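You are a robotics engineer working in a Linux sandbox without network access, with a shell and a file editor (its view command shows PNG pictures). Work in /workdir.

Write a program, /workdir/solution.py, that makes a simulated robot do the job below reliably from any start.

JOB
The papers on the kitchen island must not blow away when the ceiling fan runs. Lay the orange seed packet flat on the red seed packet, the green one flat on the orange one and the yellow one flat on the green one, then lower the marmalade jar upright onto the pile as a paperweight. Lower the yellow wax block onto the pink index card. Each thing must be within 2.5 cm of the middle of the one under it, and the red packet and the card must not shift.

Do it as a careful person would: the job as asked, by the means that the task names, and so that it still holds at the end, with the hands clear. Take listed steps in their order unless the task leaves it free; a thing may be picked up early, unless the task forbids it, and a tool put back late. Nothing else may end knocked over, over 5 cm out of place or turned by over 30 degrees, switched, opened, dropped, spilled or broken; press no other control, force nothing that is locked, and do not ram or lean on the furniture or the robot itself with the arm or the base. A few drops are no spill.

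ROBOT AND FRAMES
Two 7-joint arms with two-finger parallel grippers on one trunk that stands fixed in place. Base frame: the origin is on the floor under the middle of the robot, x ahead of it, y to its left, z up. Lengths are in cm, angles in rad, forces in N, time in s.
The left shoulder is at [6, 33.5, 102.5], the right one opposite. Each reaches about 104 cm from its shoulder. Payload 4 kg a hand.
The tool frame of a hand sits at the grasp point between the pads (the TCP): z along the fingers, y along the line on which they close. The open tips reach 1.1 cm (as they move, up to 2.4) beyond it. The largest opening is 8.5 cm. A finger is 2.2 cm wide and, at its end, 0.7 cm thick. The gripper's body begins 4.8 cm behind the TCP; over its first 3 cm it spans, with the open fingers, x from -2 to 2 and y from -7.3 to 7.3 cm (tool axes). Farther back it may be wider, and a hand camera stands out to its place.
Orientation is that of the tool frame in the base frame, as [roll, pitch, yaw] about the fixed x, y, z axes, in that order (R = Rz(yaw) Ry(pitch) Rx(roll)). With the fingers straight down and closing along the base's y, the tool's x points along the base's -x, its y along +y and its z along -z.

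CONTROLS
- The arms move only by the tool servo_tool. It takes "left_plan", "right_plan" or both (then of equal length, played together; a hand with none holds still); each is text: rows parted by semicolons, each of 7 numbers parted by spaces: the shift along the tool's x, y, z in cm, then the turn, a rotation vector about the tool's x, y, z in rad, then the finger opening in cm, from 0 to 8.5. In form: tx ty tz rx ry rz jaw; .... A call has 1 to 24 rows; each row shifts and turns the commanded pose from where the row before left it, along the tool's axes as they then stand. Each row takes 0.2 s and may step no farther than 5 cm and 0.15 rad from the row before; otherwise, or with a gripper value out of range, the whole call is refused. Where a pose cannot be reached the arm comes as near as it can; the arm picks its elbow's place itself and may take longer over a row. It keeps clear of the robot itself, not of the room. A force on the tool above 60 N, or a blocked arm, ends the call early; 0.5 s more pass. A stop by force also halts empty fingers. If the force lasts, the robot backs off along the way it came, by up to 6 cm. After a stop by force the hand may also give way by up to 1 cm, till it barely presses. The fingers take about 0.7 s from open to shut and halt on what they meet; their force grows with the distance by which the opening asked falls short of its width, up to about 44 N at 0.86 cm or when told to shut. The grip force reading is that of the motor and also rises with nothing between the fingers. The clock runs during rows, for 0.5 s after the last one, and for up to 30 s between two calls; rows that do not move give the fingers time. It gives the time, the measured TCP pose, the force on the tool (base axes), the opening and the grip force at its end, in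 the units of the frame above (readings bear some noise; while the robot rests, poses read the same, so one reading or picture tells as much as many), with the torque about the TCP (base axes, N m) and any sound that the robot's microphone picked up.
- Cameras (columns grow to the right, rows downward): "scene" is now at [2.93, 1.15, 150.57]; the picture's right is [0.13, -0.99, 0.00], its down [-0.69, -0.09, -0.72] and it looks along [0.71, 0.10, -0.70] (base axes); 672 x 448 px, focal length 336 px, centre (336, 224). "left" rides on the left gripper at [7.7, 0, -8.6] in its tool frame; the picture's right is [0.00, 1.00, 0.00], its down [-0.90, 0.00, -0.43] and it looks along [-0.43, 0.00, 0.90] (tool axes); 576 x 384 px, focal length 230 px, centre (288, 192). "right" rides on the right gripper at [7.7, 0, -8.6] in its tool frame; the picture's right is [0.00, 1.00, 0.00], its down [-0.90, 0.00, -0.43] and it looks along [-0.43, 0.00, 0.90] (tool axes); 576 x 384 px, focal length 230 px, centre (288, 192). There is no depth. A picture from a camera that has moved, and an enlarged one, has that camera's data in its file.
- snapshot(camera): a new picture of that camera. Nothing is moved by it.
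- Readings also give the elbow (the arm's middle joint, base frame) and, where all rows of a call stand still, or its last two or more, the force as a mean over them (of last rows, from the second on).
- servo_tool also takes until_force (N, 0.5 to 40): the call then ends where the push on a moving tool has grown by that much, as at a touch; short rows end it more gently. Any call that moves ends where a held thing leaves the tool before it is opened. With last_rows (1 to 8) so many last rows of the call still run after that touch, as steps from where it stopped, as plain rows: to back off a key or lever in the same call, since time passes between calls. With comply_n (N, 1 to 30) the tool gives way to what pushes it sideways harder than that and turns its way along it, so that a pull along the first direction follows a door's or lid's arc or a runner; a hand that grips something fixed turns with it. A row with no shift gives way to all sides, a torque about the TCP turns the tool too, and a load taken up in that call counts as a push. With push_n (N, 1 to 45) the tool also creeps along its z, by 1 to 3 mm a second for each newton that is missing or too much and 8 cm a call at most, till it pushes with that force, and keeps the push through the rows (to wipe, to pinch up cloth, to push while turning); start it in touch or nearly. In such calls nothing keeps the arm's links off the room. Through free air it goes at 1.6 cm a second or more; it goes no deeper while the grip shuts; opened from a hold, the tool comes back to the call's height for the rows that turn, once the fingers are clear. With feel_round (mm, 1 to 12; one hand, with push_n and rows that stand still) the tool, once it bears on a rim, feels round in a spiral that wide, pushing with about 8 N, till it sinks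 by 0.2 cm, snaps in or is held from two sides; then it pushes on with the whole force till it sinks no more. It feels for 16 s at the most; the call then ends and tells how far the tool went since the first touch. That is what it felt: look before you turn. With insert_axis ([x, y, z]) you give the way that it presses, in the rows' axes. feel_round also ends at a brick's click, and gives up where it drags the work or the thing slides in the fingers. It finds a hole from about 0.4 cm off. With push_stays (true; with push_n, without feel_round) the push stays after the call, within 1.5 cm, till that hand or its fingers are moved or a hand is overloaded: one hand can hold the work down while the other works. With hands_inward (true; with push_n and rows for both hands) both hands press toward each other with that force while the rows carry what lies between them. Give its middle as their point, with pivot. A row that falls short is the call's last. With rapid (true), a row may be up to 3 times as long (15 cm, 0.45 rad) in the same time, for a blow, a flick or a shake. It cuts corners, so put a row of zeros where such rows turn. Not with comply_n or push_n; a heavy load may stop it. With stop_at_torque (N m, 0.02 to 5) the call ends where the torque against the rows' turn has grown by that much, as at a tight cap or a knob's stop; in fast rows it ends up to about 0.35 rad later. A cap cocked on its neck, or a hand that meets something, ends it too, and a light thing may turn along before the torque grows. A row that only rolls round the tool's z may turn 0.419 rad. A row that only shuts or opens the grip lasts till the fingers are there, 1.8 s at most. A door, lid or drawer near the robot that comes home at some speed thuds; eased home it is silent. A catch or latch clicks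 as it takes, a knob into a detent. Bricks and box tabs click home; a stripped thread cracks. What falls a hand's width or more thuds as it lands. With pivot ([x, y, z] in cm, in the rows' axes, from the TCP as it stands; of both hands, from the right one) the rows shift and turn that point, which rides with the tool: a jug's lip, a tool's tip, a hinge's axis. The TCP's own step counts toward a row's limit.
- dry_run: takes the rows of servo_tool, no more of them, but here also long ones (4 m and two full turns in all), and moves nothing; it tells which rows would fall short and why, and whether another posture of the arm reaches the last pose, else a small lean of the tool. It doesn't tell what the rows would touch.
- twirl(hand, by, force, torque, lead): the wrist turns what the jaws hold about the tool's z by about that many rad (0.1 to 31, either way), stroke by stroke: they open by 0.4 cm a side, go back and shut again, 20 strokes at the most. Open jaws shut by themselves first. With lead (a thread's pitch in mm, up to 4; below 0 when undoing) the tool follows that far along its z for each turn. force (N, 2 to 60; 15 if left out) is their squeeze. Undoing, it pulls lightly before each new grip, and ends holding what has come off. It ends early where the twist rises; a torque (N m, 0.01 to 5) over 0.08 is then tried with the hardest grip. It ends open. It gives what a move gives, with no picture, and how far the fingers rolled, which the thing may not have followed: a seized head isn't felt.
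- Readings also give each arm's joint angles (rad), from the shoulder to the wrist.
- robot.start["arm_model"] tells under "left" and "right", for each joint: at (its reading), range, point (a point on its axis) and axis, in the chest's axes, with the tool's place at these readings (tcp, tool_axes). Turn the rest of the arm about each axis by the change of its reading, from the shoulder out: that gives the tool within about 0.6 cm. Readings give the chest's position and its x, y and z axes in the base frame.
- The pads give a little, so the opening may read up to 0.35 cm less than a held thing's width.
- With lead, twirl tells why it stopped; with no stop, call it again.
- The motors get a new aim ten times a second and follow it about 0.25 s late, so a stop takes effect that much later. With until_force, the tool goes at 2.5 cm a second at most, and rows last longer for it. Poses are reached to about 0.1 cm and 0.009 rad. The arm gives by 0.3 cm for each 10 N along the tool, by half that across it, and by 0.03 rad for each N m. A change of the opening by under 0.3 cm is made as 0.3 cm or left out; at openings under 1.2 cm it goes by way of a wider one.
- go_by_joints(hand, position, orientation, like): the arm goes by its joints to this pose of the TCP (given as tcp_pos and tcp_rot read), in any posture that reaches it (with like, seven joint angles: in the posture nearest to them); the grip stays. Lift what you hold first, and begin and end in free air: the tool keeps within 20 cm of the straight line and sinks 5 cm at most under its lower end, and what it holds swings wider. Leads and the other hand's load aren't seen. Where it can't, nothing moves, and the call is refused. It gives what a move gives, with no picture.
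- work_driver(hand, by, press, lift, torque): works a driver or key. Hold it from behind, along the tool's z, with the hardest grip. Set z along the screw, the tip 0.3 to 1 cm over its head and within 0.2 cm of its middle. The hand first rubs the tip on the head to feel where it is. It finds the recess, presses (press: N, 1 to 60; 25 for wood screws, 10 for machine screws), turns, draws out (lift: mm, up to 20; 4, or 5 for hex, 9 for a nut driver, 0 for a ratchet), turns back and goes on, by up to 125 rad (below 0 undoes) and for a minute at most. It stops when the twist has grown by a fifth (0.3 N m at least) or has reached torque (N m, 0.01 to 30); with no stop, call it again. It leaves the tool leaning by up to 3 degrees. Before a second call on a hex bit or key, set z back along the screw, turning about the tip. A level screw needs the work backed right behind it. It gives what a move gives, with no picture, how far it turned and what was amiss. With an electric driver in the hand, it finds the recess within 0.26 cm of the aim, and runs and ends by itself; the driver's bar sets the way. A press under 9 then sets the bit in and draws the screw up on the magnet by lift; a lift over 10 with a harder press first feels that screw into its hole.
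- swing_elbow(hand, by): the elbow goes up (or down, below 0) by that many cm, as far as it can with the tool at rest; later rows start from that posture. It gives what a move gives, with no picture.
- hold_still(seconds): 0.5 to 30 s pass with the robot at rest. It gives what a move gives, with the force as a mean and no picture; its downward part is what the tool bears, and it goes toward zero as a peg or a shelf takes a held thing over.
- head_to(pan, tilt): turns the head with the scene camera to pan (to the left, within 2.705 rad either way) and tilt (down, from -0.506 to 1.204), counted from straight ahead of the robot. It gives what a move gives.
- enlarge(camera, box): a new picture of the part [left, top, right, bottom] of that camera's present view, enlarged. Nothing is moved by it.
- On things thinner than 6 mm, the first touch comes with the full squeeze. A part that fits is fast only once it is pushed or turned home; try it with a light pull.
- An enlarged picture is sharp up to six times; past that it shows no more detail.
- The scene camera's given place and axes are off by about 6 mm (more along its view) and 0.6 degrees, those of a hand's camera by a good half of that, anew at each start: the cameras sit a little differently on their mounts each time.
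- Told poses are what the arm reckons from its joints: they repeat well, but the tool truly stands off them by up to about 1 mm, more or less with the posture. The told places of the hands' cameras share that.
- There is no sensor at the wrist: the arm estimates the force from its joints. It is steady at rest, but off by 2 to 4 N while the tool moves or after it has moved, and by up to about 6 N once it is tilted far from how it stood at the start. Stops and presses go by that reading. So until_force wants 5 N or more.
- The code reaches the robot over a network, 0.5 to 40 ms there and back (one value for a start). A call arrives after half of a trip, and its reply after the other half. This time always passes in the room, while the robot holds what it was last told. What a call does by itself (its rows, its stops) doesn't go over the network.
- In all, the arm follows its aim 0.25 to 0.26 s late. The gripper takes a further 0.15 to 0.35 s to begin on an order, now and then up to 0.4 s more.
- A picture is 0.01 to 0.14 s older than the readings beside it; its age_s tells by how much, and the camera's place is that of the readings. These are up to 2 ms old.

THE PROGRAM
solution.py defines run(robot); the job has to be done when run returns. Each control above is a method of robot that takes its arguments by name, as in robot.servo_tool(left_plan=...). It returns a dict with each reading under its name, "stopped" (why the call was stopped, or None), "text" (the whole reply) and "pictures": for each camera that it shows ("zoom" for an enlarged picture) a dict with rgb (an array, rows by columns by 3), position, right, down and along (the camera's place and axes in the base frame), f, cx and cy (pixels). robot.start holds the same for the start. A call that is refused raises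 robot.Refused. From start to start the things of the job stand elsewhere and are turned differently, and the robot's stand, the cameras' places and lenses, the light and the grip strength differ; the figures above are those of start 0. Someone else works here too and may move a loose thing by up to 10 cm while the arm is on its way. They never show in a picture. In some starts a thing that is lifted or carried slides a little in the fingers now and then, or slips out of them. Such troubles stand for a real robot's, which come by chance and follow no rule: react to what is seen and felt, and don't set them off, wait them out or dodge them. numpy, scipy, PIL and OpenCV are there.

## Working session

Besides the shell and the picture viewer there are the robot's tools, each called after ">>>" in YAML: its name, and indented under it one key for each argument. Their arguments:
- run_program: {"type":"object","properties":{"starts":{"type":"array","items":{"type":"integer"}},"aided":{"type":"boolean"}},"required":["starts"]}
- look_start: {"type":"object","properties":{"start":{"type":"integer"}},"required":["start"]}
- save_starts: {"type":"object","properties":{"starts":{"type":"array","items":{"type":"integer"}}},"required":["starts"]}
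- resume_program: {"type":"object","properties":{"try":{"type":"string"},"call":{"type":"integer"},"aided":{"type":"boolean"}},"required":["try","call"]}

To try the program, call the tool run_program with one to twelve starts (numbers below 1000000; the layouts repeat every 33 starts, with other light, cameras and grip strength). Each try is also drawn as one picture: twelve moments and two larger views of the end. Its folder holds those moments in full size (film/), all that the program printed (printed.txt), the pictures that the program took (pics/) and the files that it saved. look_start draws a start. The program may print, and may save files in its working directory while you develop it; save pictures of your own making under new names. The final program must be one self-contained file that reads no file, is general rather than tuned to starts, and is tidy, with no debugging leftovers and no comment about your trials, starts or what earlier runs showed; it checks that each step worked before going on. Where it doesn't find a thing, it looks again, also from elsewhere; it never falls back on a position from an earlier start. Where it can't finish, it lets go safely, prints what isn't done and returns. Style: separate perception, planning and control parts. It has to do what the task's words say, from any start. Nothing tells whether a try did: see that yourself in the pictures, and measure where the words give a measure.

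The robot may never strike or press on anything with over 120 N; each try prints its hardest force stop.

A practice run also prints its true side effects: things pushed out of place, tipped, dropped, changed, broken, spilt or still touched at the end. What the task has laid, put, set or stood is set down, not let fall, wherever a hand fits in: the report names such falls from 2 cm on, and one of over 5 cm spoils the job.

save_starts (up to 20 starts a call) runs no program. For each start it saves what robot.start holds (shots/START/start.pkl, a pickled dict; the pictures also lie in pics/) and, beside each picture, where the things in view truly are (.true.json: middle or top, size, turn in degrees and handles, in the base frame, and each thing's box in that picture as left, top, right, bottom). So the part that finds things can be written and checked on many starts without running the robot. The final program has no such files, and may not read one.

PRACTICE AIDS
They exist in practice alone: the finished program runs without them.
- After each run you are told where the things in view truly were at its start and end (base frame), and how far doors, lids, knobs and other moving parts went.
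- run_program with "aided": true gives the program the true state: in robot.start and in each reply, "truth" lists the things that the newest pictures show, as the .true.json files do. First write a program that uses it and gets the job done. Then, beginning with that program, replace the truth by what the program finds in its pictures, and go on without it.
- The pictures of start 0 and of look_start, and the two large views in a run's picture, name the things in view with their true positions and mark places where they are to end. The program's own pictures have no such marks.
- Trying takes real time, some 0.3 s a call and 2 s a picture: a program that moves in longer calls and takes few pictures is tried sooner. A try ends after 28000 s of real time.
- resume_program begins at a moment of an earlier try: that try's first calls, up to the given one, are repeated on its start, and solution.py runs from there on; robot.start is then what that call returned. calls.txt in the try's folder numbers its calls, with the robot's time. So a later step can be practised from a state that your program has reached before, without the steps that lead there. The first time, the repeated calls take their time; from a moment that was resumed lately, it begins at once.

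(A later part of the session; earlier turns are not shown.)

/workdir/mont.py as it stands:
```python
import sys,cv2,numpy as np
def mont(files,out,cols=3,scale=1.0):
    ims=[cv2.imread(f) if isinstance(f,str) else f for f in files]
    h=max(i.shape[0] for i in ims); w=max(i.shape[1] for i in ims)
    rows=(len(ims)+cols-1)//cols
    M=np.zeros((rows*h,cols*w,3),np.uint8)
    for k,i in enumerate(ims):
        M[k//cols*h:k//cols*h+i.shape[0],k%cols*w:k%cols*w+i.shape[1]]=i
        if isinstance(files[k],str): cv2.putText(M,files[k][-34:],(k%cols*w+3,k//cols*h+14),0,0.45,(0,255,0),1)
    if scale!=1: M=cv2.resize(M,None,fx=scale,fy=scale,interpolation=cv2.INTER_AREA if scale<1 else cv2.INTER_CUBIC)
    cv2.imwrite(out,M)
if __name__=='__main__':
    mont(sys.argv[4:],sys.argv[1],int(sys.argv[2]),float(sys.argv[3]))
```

>>> run_program:
  starts: [0]
  aided: true

```text
start 0: the program crashed; ended at 46 s after 22 calls; force stops 0; side effects: bean seed packet is still touched; picture: runs/004_start0/film.png
truly, at the start (base frame, cm): carrot seed packet middle [58.0, 21.4, 88.2], turned -90.0 degrees; tomato seed packet middle [82.9, -1.1, 88.2], turned 104.0 degrees; bean seed packet middle [84.0, 20.3, 88.2], turned -90.0 degrees; corn seed packet middle [81.6, -22.1, 88.2], turned -90.0 degrees; marmalade jar middle [90.0, 32.8, 92.7], turned -55.0 degrees; beeswax block middle [62.2, -16.3, 89.3], turned -168.0 degrees; batch card middle [58.9, 9.2, 88.1], turned -140.0 degrees
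truly, at the end (base frame, cm): carrot seed packet middle [58.0, 21.4, 88.2], turned -90.0 degrees; tomato seed packet middle [82.9, -1.1, 88.2], turned 104.0 degrees; bean seed packet middle [84.0, 20.3, 90.8], turned -90.0 degrees; corn seed packet middle [81.6, -22.1, 88.2], turned -90.0 degrees; marmalade jar middle [90.0, 32.8, 92.7], turned -55.0 degrees; beeswax block middle [62.2, -16.3, 89.3], turned -168.0 degrees; batch card middle [58.9, 9.2, 88.1], turned -140.0 degrees; kitchen island middle [72.5, 6.9, 44.0], turned -90.0 degrees
like [-1.065  0.137  0.     1.473  0.     1.532  0.065]
joints t 8.6 p [24.02, 66.0, 112.0] rot [3.14, 0.0, 1.0] F [3.7, -2.0, -0.7] w 8.51 g 0.2 q [-1.033, 0.147, 0.051, 1.461, -0.009, 1.534, 0.084] stop None
like [-1.065  0.137  0.     1.473  0.     1.532  0.065]
joints t 16.0 p [24.01, -66.0, 112.02] rot [3.138, 0.002, -0.997] F [0.0, -0.8, -2.0] w 8.51 g 0.0 q [-0.997, 0.145, 0.091, 1.461, -0.01, 1.536, 0.091] stop None
side t 22.0 p [39.77, 1.14, 114.23] rot [1.578, -0.792, 0.126] F [1.5, 6.6, 0.5] w 8.51 g 0.1 q [0.016, 0.356, -0.026, 2.283, -1.714, 1.478, 1.869] stop None
side t 27.2 p [39.81, 1.12, 114.2] rot [1.566, 0.777, 0.129] F [1.8, 5.6, -0.7] w 8.51 g 0.1 q [-0.452, 0.449, -0.634, 2.272, -1.691, 1.225, 0.351] stop None
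like [ 0.238  0.633  0.     1.054  0.     0.944 -0.238]
joints t 37.0 p [75.98, 20.25, 106.03] rot [3.14, -0.524, 0.0] F [2.1, -1.2, -0.8] w 8.51 g 0.2 q [0.262, 0.627, 0.073, 1.061, 0.075, 0.942, -0.241] stop None
over t 38.8 p [83.57, 20.42, 92.42] rot [-3.14, -0.522, -0.002] F [3.0, -2.2, 0.3] w 8.51 g 0.1 q [0.227, 0.911, 0.072, 0.951, 0.061, 0.77, -0.23] stop None
touch t 42.3 p [83.61, 20.27, 89.46] rot [3.142, -0.522, 0.0] F [2.3, 0.2, 3.4] w 8.51 g 0.3 q [0.23, 0.941, 0.075, 0.988, 0.063, 0.703, -0.239] stop stopped in row 9 (left hand): the force on the tool changed by as much as was asked; the commanded pose now lies on the row's line, as far along as the tool got
grip t 44.6 p [83.65, 20.2, 89.83] rot [-3.142, -0.527, 0.0] F [2.1, -0.5, 4.6] w 7.49 g 43.8 q [0.232, 0.935, 0.077, 0.988, 0.063, 0.703, -0.241] stop None
lift t 45.8 p [83.62, 20.3, 92.46] rot [-3.141, -0.522, 0.0] F [2.7, 0.0, 1.1] w 7.49 g 43.8 q [0.229, 0.913, 0.073, 0.944, 0.059, 0.773, -0.232] stop None
   TRUE bean seed packet [84.0, 20.3, 90.8] -90.0 0 [90.6, 91.0]
Traceback (most recent call last):
  File "solution.py", line 84, in run
    L.go([72,20,L.p[2]],R,step=4); L.show('carry'); L.last=robot.snapshot(camera='left'); tr(L,'bean')
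                ^^^
  File "solution.py", line 14, in p
    def p(s): return np.array(s.last[s.side+'_tcp_pos'])
                              ~~~~~~^^^^^^^^^^^^^^^^^^^
KeyError: 'left_tcp_pos'
```

```bash
cd /workdir; sed -i "s/L.last=robot.snapshot(camera='left')/L.last={**L.last,**robot.snapshot(camera='left')}/g" solution.py; ls runs/004_start0/pics; python3 mont.py tmp/a.png 3 1 $(ls runs/004_start0/pics/*.png | tail -n +4)
```

```text
000_left.json
000_left.png
000_right.json
000_right.png
000_scene.json
000_scene.png
005_scene.json
005_scene.png
006_zoom.json
006_zoom.png
007_zoom.json
007_zoom.png
010_zoom.json
010_zoom.png
013_zoom.json
013_zoom.png
015_zoom.json
015_zoom.png
019_left.json
019_left.png
021_left.json
021_left.png
026_left.json
026_left.png
028_left.json
028_left.png
```

>>> run_program:
  starts: [0]
  aided: true

```text
start 0: the program ran to its end; ended at 89 s after 52 calls; force stops 0; side effects: none; picture: runs/005_start0/film.png
truly, at the start (base frame, cm): carrot seed packet middle [58.0, 21.4, 88.2], turned -90.0 degrees; tomato seed packet middle [82.9, -1.1, 88.2], turned 104.0 degrees; bean seed packet middle [84.0, 20.3, 88.2], turned -90.0 degrees; corn seed packet middle [81.6, -22.1, 88.2], turned -90.0 degrees; marmalade jar middle [90.0, 32.8, 92.7], turned -55.0 degrees; beeswax block middle [62.2, -16.3, 89.3], turned -168.0 degrees; batch card middle [58.9, 9.2, 88.1], turned -140.0 degrees
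truly, at the end (base frame, cm): carrot seed packet middle [58.0, 21.4, 88.2], turned -90.0 degrees; tomato seed packet middle [82.9, -1.1, 88.2], turned 104.0 degrees; bean seed packet middle [88.1, 23.1, 88.2], turned -88.0 degrees; corn seed packet middle [81.6, -22.1, 88.2], turned -90.0 degrees; marmalade jar middle [77.8, 10.1, 92.7], turned -55.0 degrees; beeswax block middle [62.2, -16.3, 89.3], turned -168.0 degrees; batch card middle [58.9, 9.2, 88.1], turned -140.0 degrees
nded pose now lies on the row's line, as far along as the tool got
open t 53.2 p [72.09, 19.92, 90.16] rot [-3.142, -0.524, 0.0] F [3.3, -1.6, 1.9] w 8.51 g 0.1 q [0.328, 0.684, 0.127, 1.504, 0.101, 0.45, -0.33] stop None
   TRUE bean seed packet [88.1, 23.1, 88.2] -88.0 0 [88.0, 88.4]
press t 60.9 p [71.78, 19.91, 90.47] rot [-3.142, -0.524, 0.0] F [2.4, 0.2, 3.6] w 4.09 g 0.1 q [0.332, 0.674, 0.129, 1.513, 0.101, 0.452, -0.33] stop stopped in row 22 (left hand): the force on the tool changed by as much as was asked; the commanded pose now lies on the row's line, as far along as the tool got
drag t 62.8 p [71.76, 22.9, 90.46] rot [-3.141, -0.525, 0.0] F [1.3, -4.1, 3.9] w 4.03 g 0.0 q [0.253, 0.66, 0.094, 1.539, 0.094, 0.429, -0.269] stop None
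   TRUE bean seed packet [88.1, 23.1, 88.2] -88.0 0 [88.0, 88.4]
drag t 64.8 p [74.66, 22.92, 90.45] rot [-3.141, -0.515, 0.0] F [-2.0, -1.3, 6.1] w 4.09 g 0.6 q [0.227, 0.719, 0.075, 1.414, 0.084, 0.504, -0.246] stop None
   TRUE bean seed packet [88.1, 23.1, 88.2] -88.0 0 [88.0, 88.4]
jarlook t 69.3 p [80.06, 32.67, 106.07] rot [3.136, -0.611, 0.004] F [1.8, -0.5, 0.1] w 8.51 g 0.0 q [0.0, 0.642, 0.0, 1.08, -0.003, 0.808, -0.002] stop None
jarover t 70.6 p [89.93, 32.88, 100.95] rot [-3.134, -0.614, -0.003] F [3.5, 0.2, -0.1] w 8.51 g 0.0 q [0.007, 0.969, 0.016, 0.606, -0.007, 0.955, 0.002] stop None
jardown t 73.7 p [89.99, 32.76, 94.77] rot [3.14, -0.611, 0.002] F [3.6, -0.2, 1.6] w 8.51 g 0.0 q [0.003, 0.993, 0.009, 0.747, -0.01, 0.791, 0.003] stop None
jargrip t 76.0 p [89.97, 32.79, 94.87] rot [3.14, -0.611, 0.002] F [3.2, 1.2, 1.4] w 6.8 g 43.1 q [0.003, 0.991, 0.009, 0.747, -0.01, 0.791, 0.003] stop None
lift t 77.8 p [89.96, 32.79, 97.8] rot [3.14, -0.611, 0.002] F [4.8, -0.6, -3.1] w 6.8 g 42.9 q [0.003, 0.977, 0.01, 0.684, -0.01, 0.869, 0.003] stop None
   TRUE marmalade jar [90.0, 32.8, 95.7] -55.0 0 [90.9, 100.5]
carry t 80.7 p [77.95, 10.06, 97.71] rot [-3.14, -0.613, -0.007] F [4.7, -0.6, -3.7] w 6.8 g 43.6 q [0.499, 0.761, 0.209, 1.14, 0.117, 0.682, -0.45] stop None
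   TRUE marmalade jar [78.0, 10.1, 95.6] -55.0 0 [90.8, 100.3]
down t 86.0 p [77.84, 10.08, 94.88] rot [-3.142, -0.606, 0.002] F [2.4, 0.2, -2.8] w 6.8 g 43.2 q [0.504, 0.787, 0.216, 1.178, 0.117, 0.625, -0.473] stop stopped in row 23 (left hand): the force on the tool changed by as much as was asked; the commanded pose now lies on the row's line, as far along as the tool got
   TRUE marmalade jar [77.8, 10.1, 92.7] -55.0 0 [88.0, 97.5]
```

View /workdir/tmp/a.png

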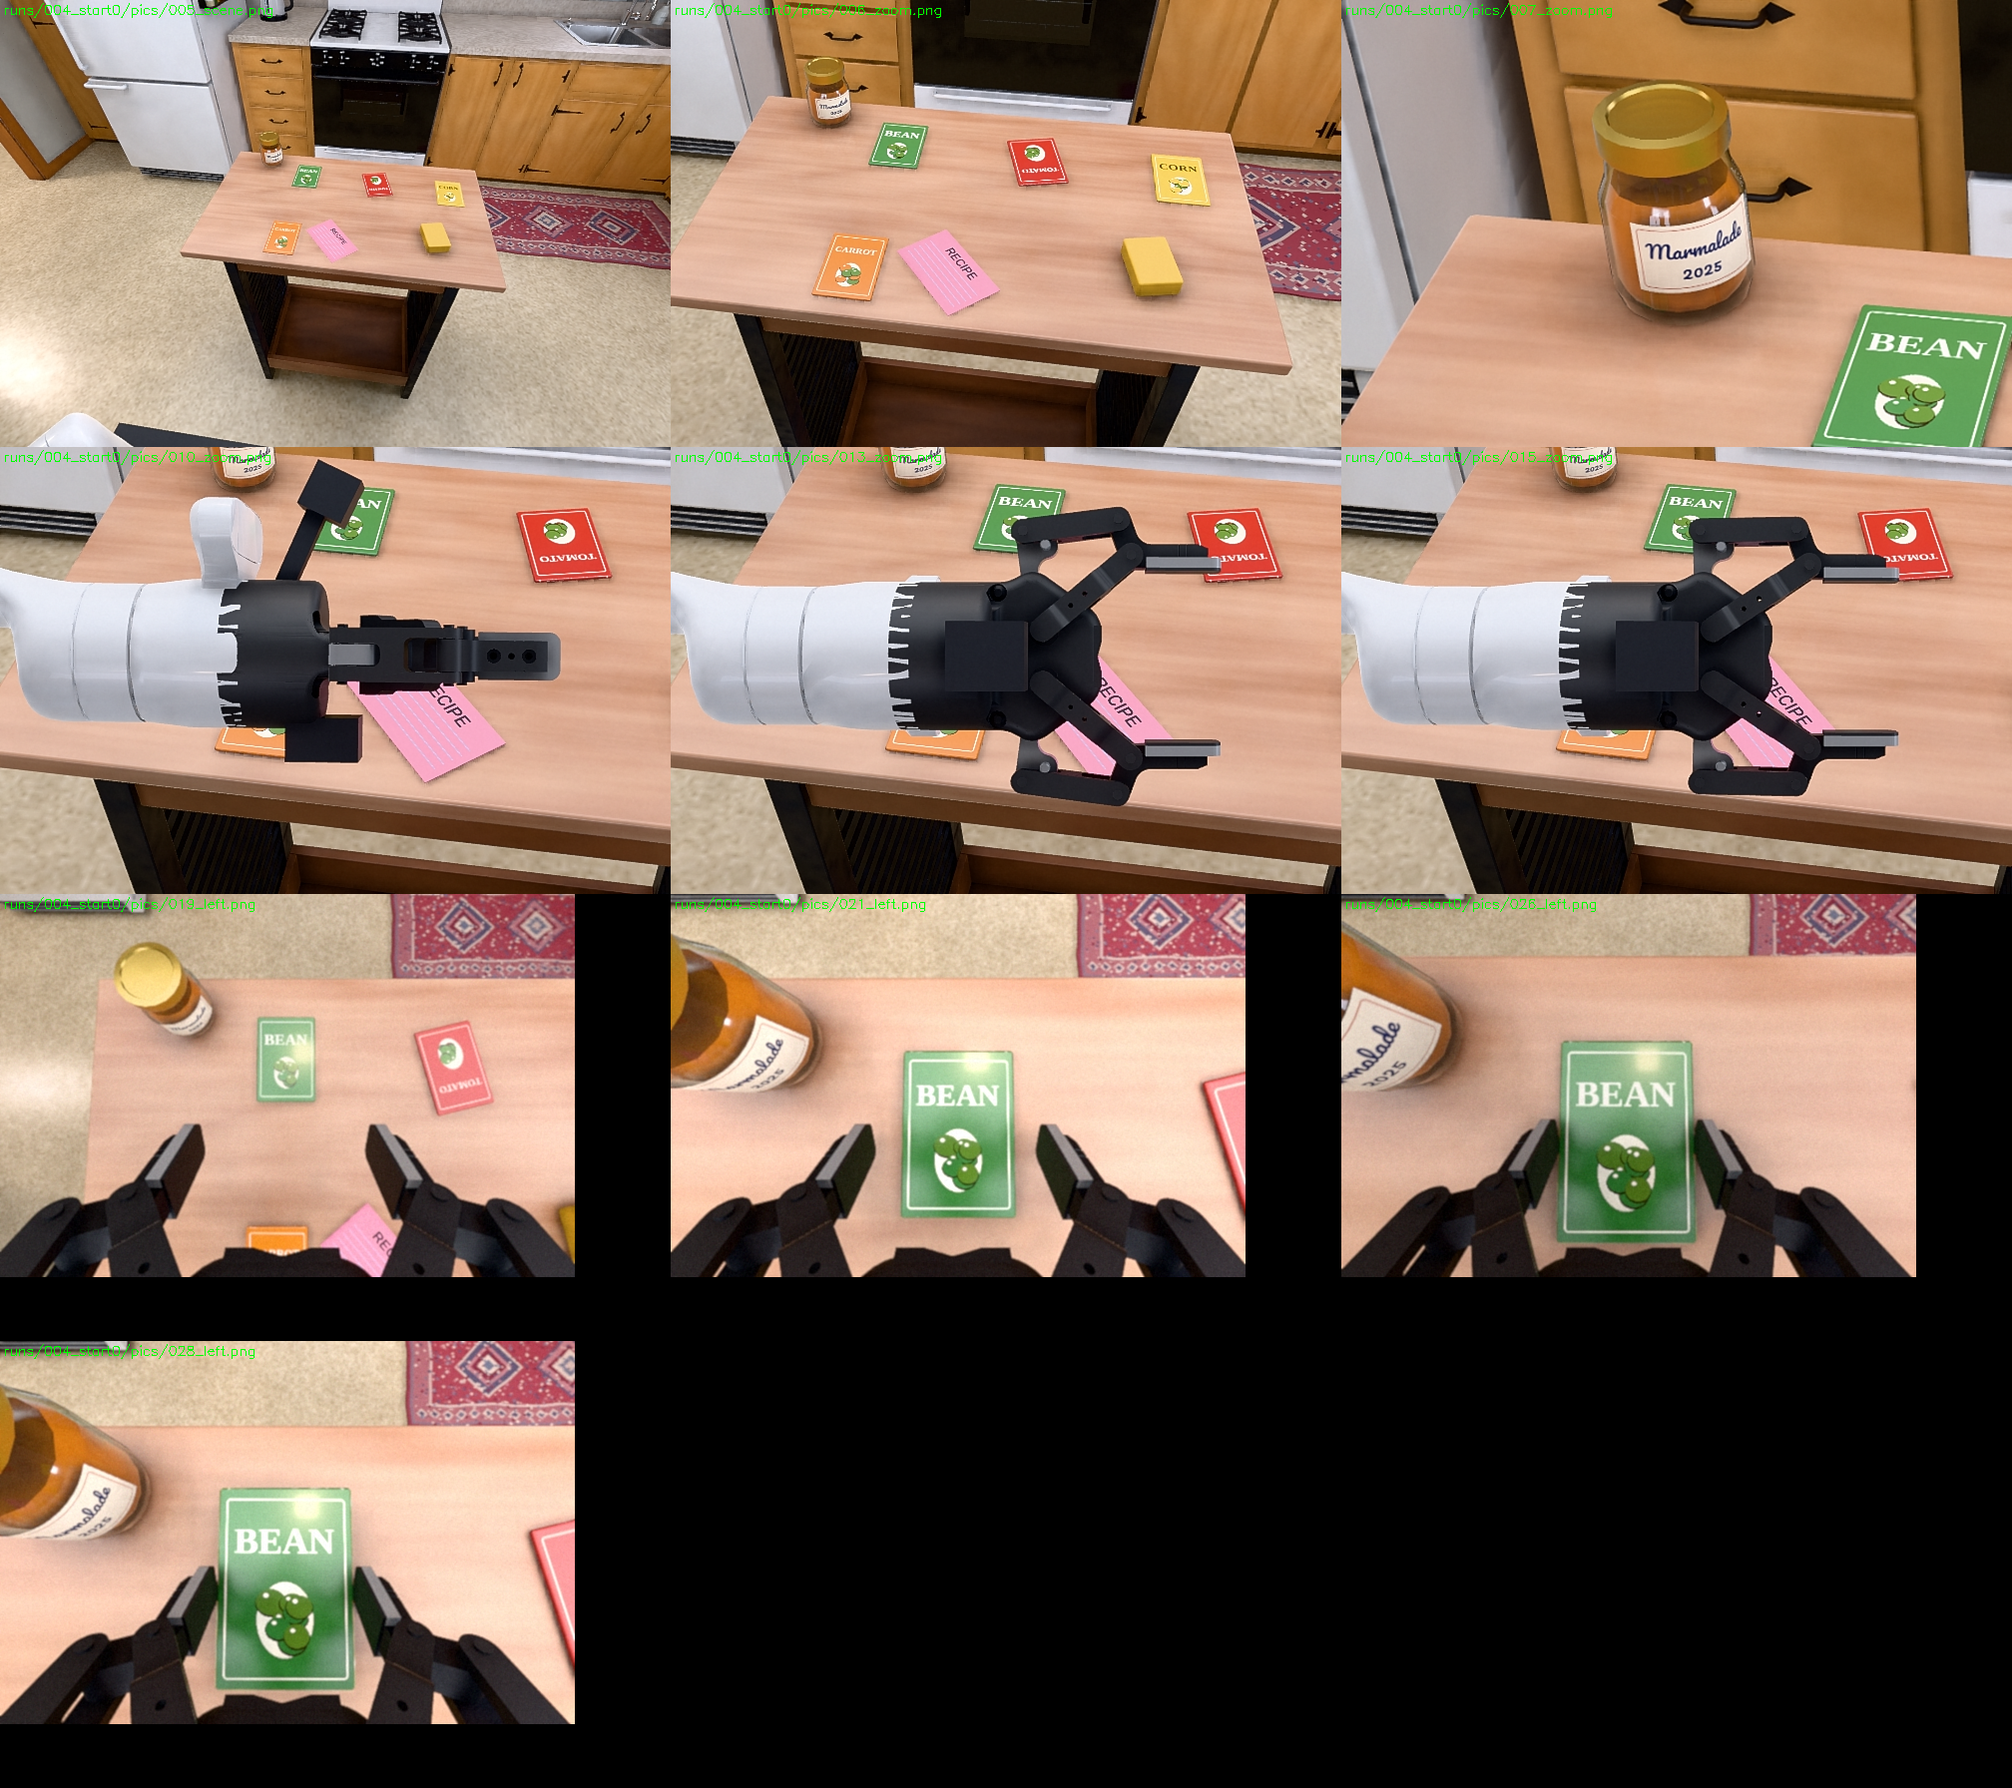

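```bash
cd /workdir; cut -c1-200 runs/005_start0/printed.txt | sed -n 7,22p;  python3 mont.py tmp/a.png 4 0.85 $(ls runs/005_start0/pics/*.png | tail -n +10)
```

```text
like [ 0.238  0.633  0.     1.054  0.     0.944 -0.238]
joints t 37.0 p [75.98, 20.25, 106.03] rot [3.14, -0.524, 0.0] F [2.1, -1.2, -0.8] w 8.51 g 0.2 q [0.262, 0.627, 0.073, 1.061, 0.075, 0.942, -0.241] stop None
over t 38.8 p [83.57, 20.42, 92.42] rot [-3.14, -0.522, -0.002] F [3.0, -2.2, 0.3] w 8.51 g 0.1 q [0.227, 0.911, 0.072, 0.951, 0.061, 0.77, -0.23] stop None
touch t 42.2 p [83.62, 20.28, 89.82] rot [-3.135, -0.525, -0.002] F [2.3, -0.4, 2.1] w 8.51 g 0.1 q [0.236, 0.935, 0.08, 0.986, 0.066, 0.709, -0.244] stop stopped in row 9 (left hand): the force on th
grip t 44.5 p [83.69, 20.48, 90.47] rot [-3.136, -0.532, 0.002] F [1.2, 1.4, 7.2] w 6.07 g 2.9 q [0.234, 0.927, 0.082, 0.988, 0.066, 0.709, -0.244] stop None
lift t 45.7 p [83.6, 20.31, 92.71] rot [3.14, -0.517, -0.005] F [2.9, 0.1, -0.8] w 6.04 g 0.1 q [0.222, 0.913, 0.065, 0.934, 0.058, 0.789, -0.22] stop None
   TRUE bean seed packet [88.1, 23.1, 88.2] -88.0 0 [88.0, 88.4]
carry t 46.9 p [72.07, 19.95, 92.84] rot [3.133, -0.529, 0.005] F [5.2, -1.0, -1.0] w 6.04 g 0.0 q [0.318, 0.646, 0.117, 1.482, 0.096, 0.504, -0.318] stop None
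   TRUE bean seed packet [88.1, 23.1, 88.2] -88.0 0 [88.0, 88.4]
down t 51.5 p [72.09, 19.92, 90.16] rot [-3.142, -0.524, 0.0] F [3.6, -1.8, 2.5] w 6.04 g 0.1 q [0.326, 0.684, 0.127, 1.504, 0.101, 0.45, -0.328] stop stopped in row 20 (left hand): the force on the t
open t 53.2 p [72.09, 19.92, 90.16] rot [-3.142, -0.524, 0.0] F [3.3, -1.6, 1.9] w 8.51 g 0.1 q [0.328, 0.684, 0.127, 1.504, 0.101, 0.45, -0.33] stop None
   TRUE bean seed packet [88.1, 23.1, 88.2] -88.0 0 [88.0, 88.4]
press t 60.9 p [71.78, 19.91, 90.47] rot [-3.142, -0.524, 0.0] F [2.4, 0.2, 3.6] w 4.09 g 0.1 q [0.332, 0.674, 0.129, 1.513, 0.101, 0.452, -0.33] stop stopped in row 22 (left hand): the force on the t
drag t 62.8 p [71.76, 22.9, 90.46] rot [-3.141, -0.525, 0.0] F [1.3, -4.1, 3.9] w 4.03 g 0.0 q [0.253, 0.66, 0.094, 1.539, 0.094, 0.429, -0.269] stop None
   TRUE bean seed packet [88.1, 23.1, 88.2] -88.0 0 [88.0, 88.4]
drag t 64.8 p [74.66, 22.92, 90.45] rot [-3.141, -0.515, 0.0] F [-2.0, -1.3, 6.1] w 4.09 g 0.6 q [0.227, 0.719, 0.075, 1.414, 0.084, 0.504, -0.246] stop None
```

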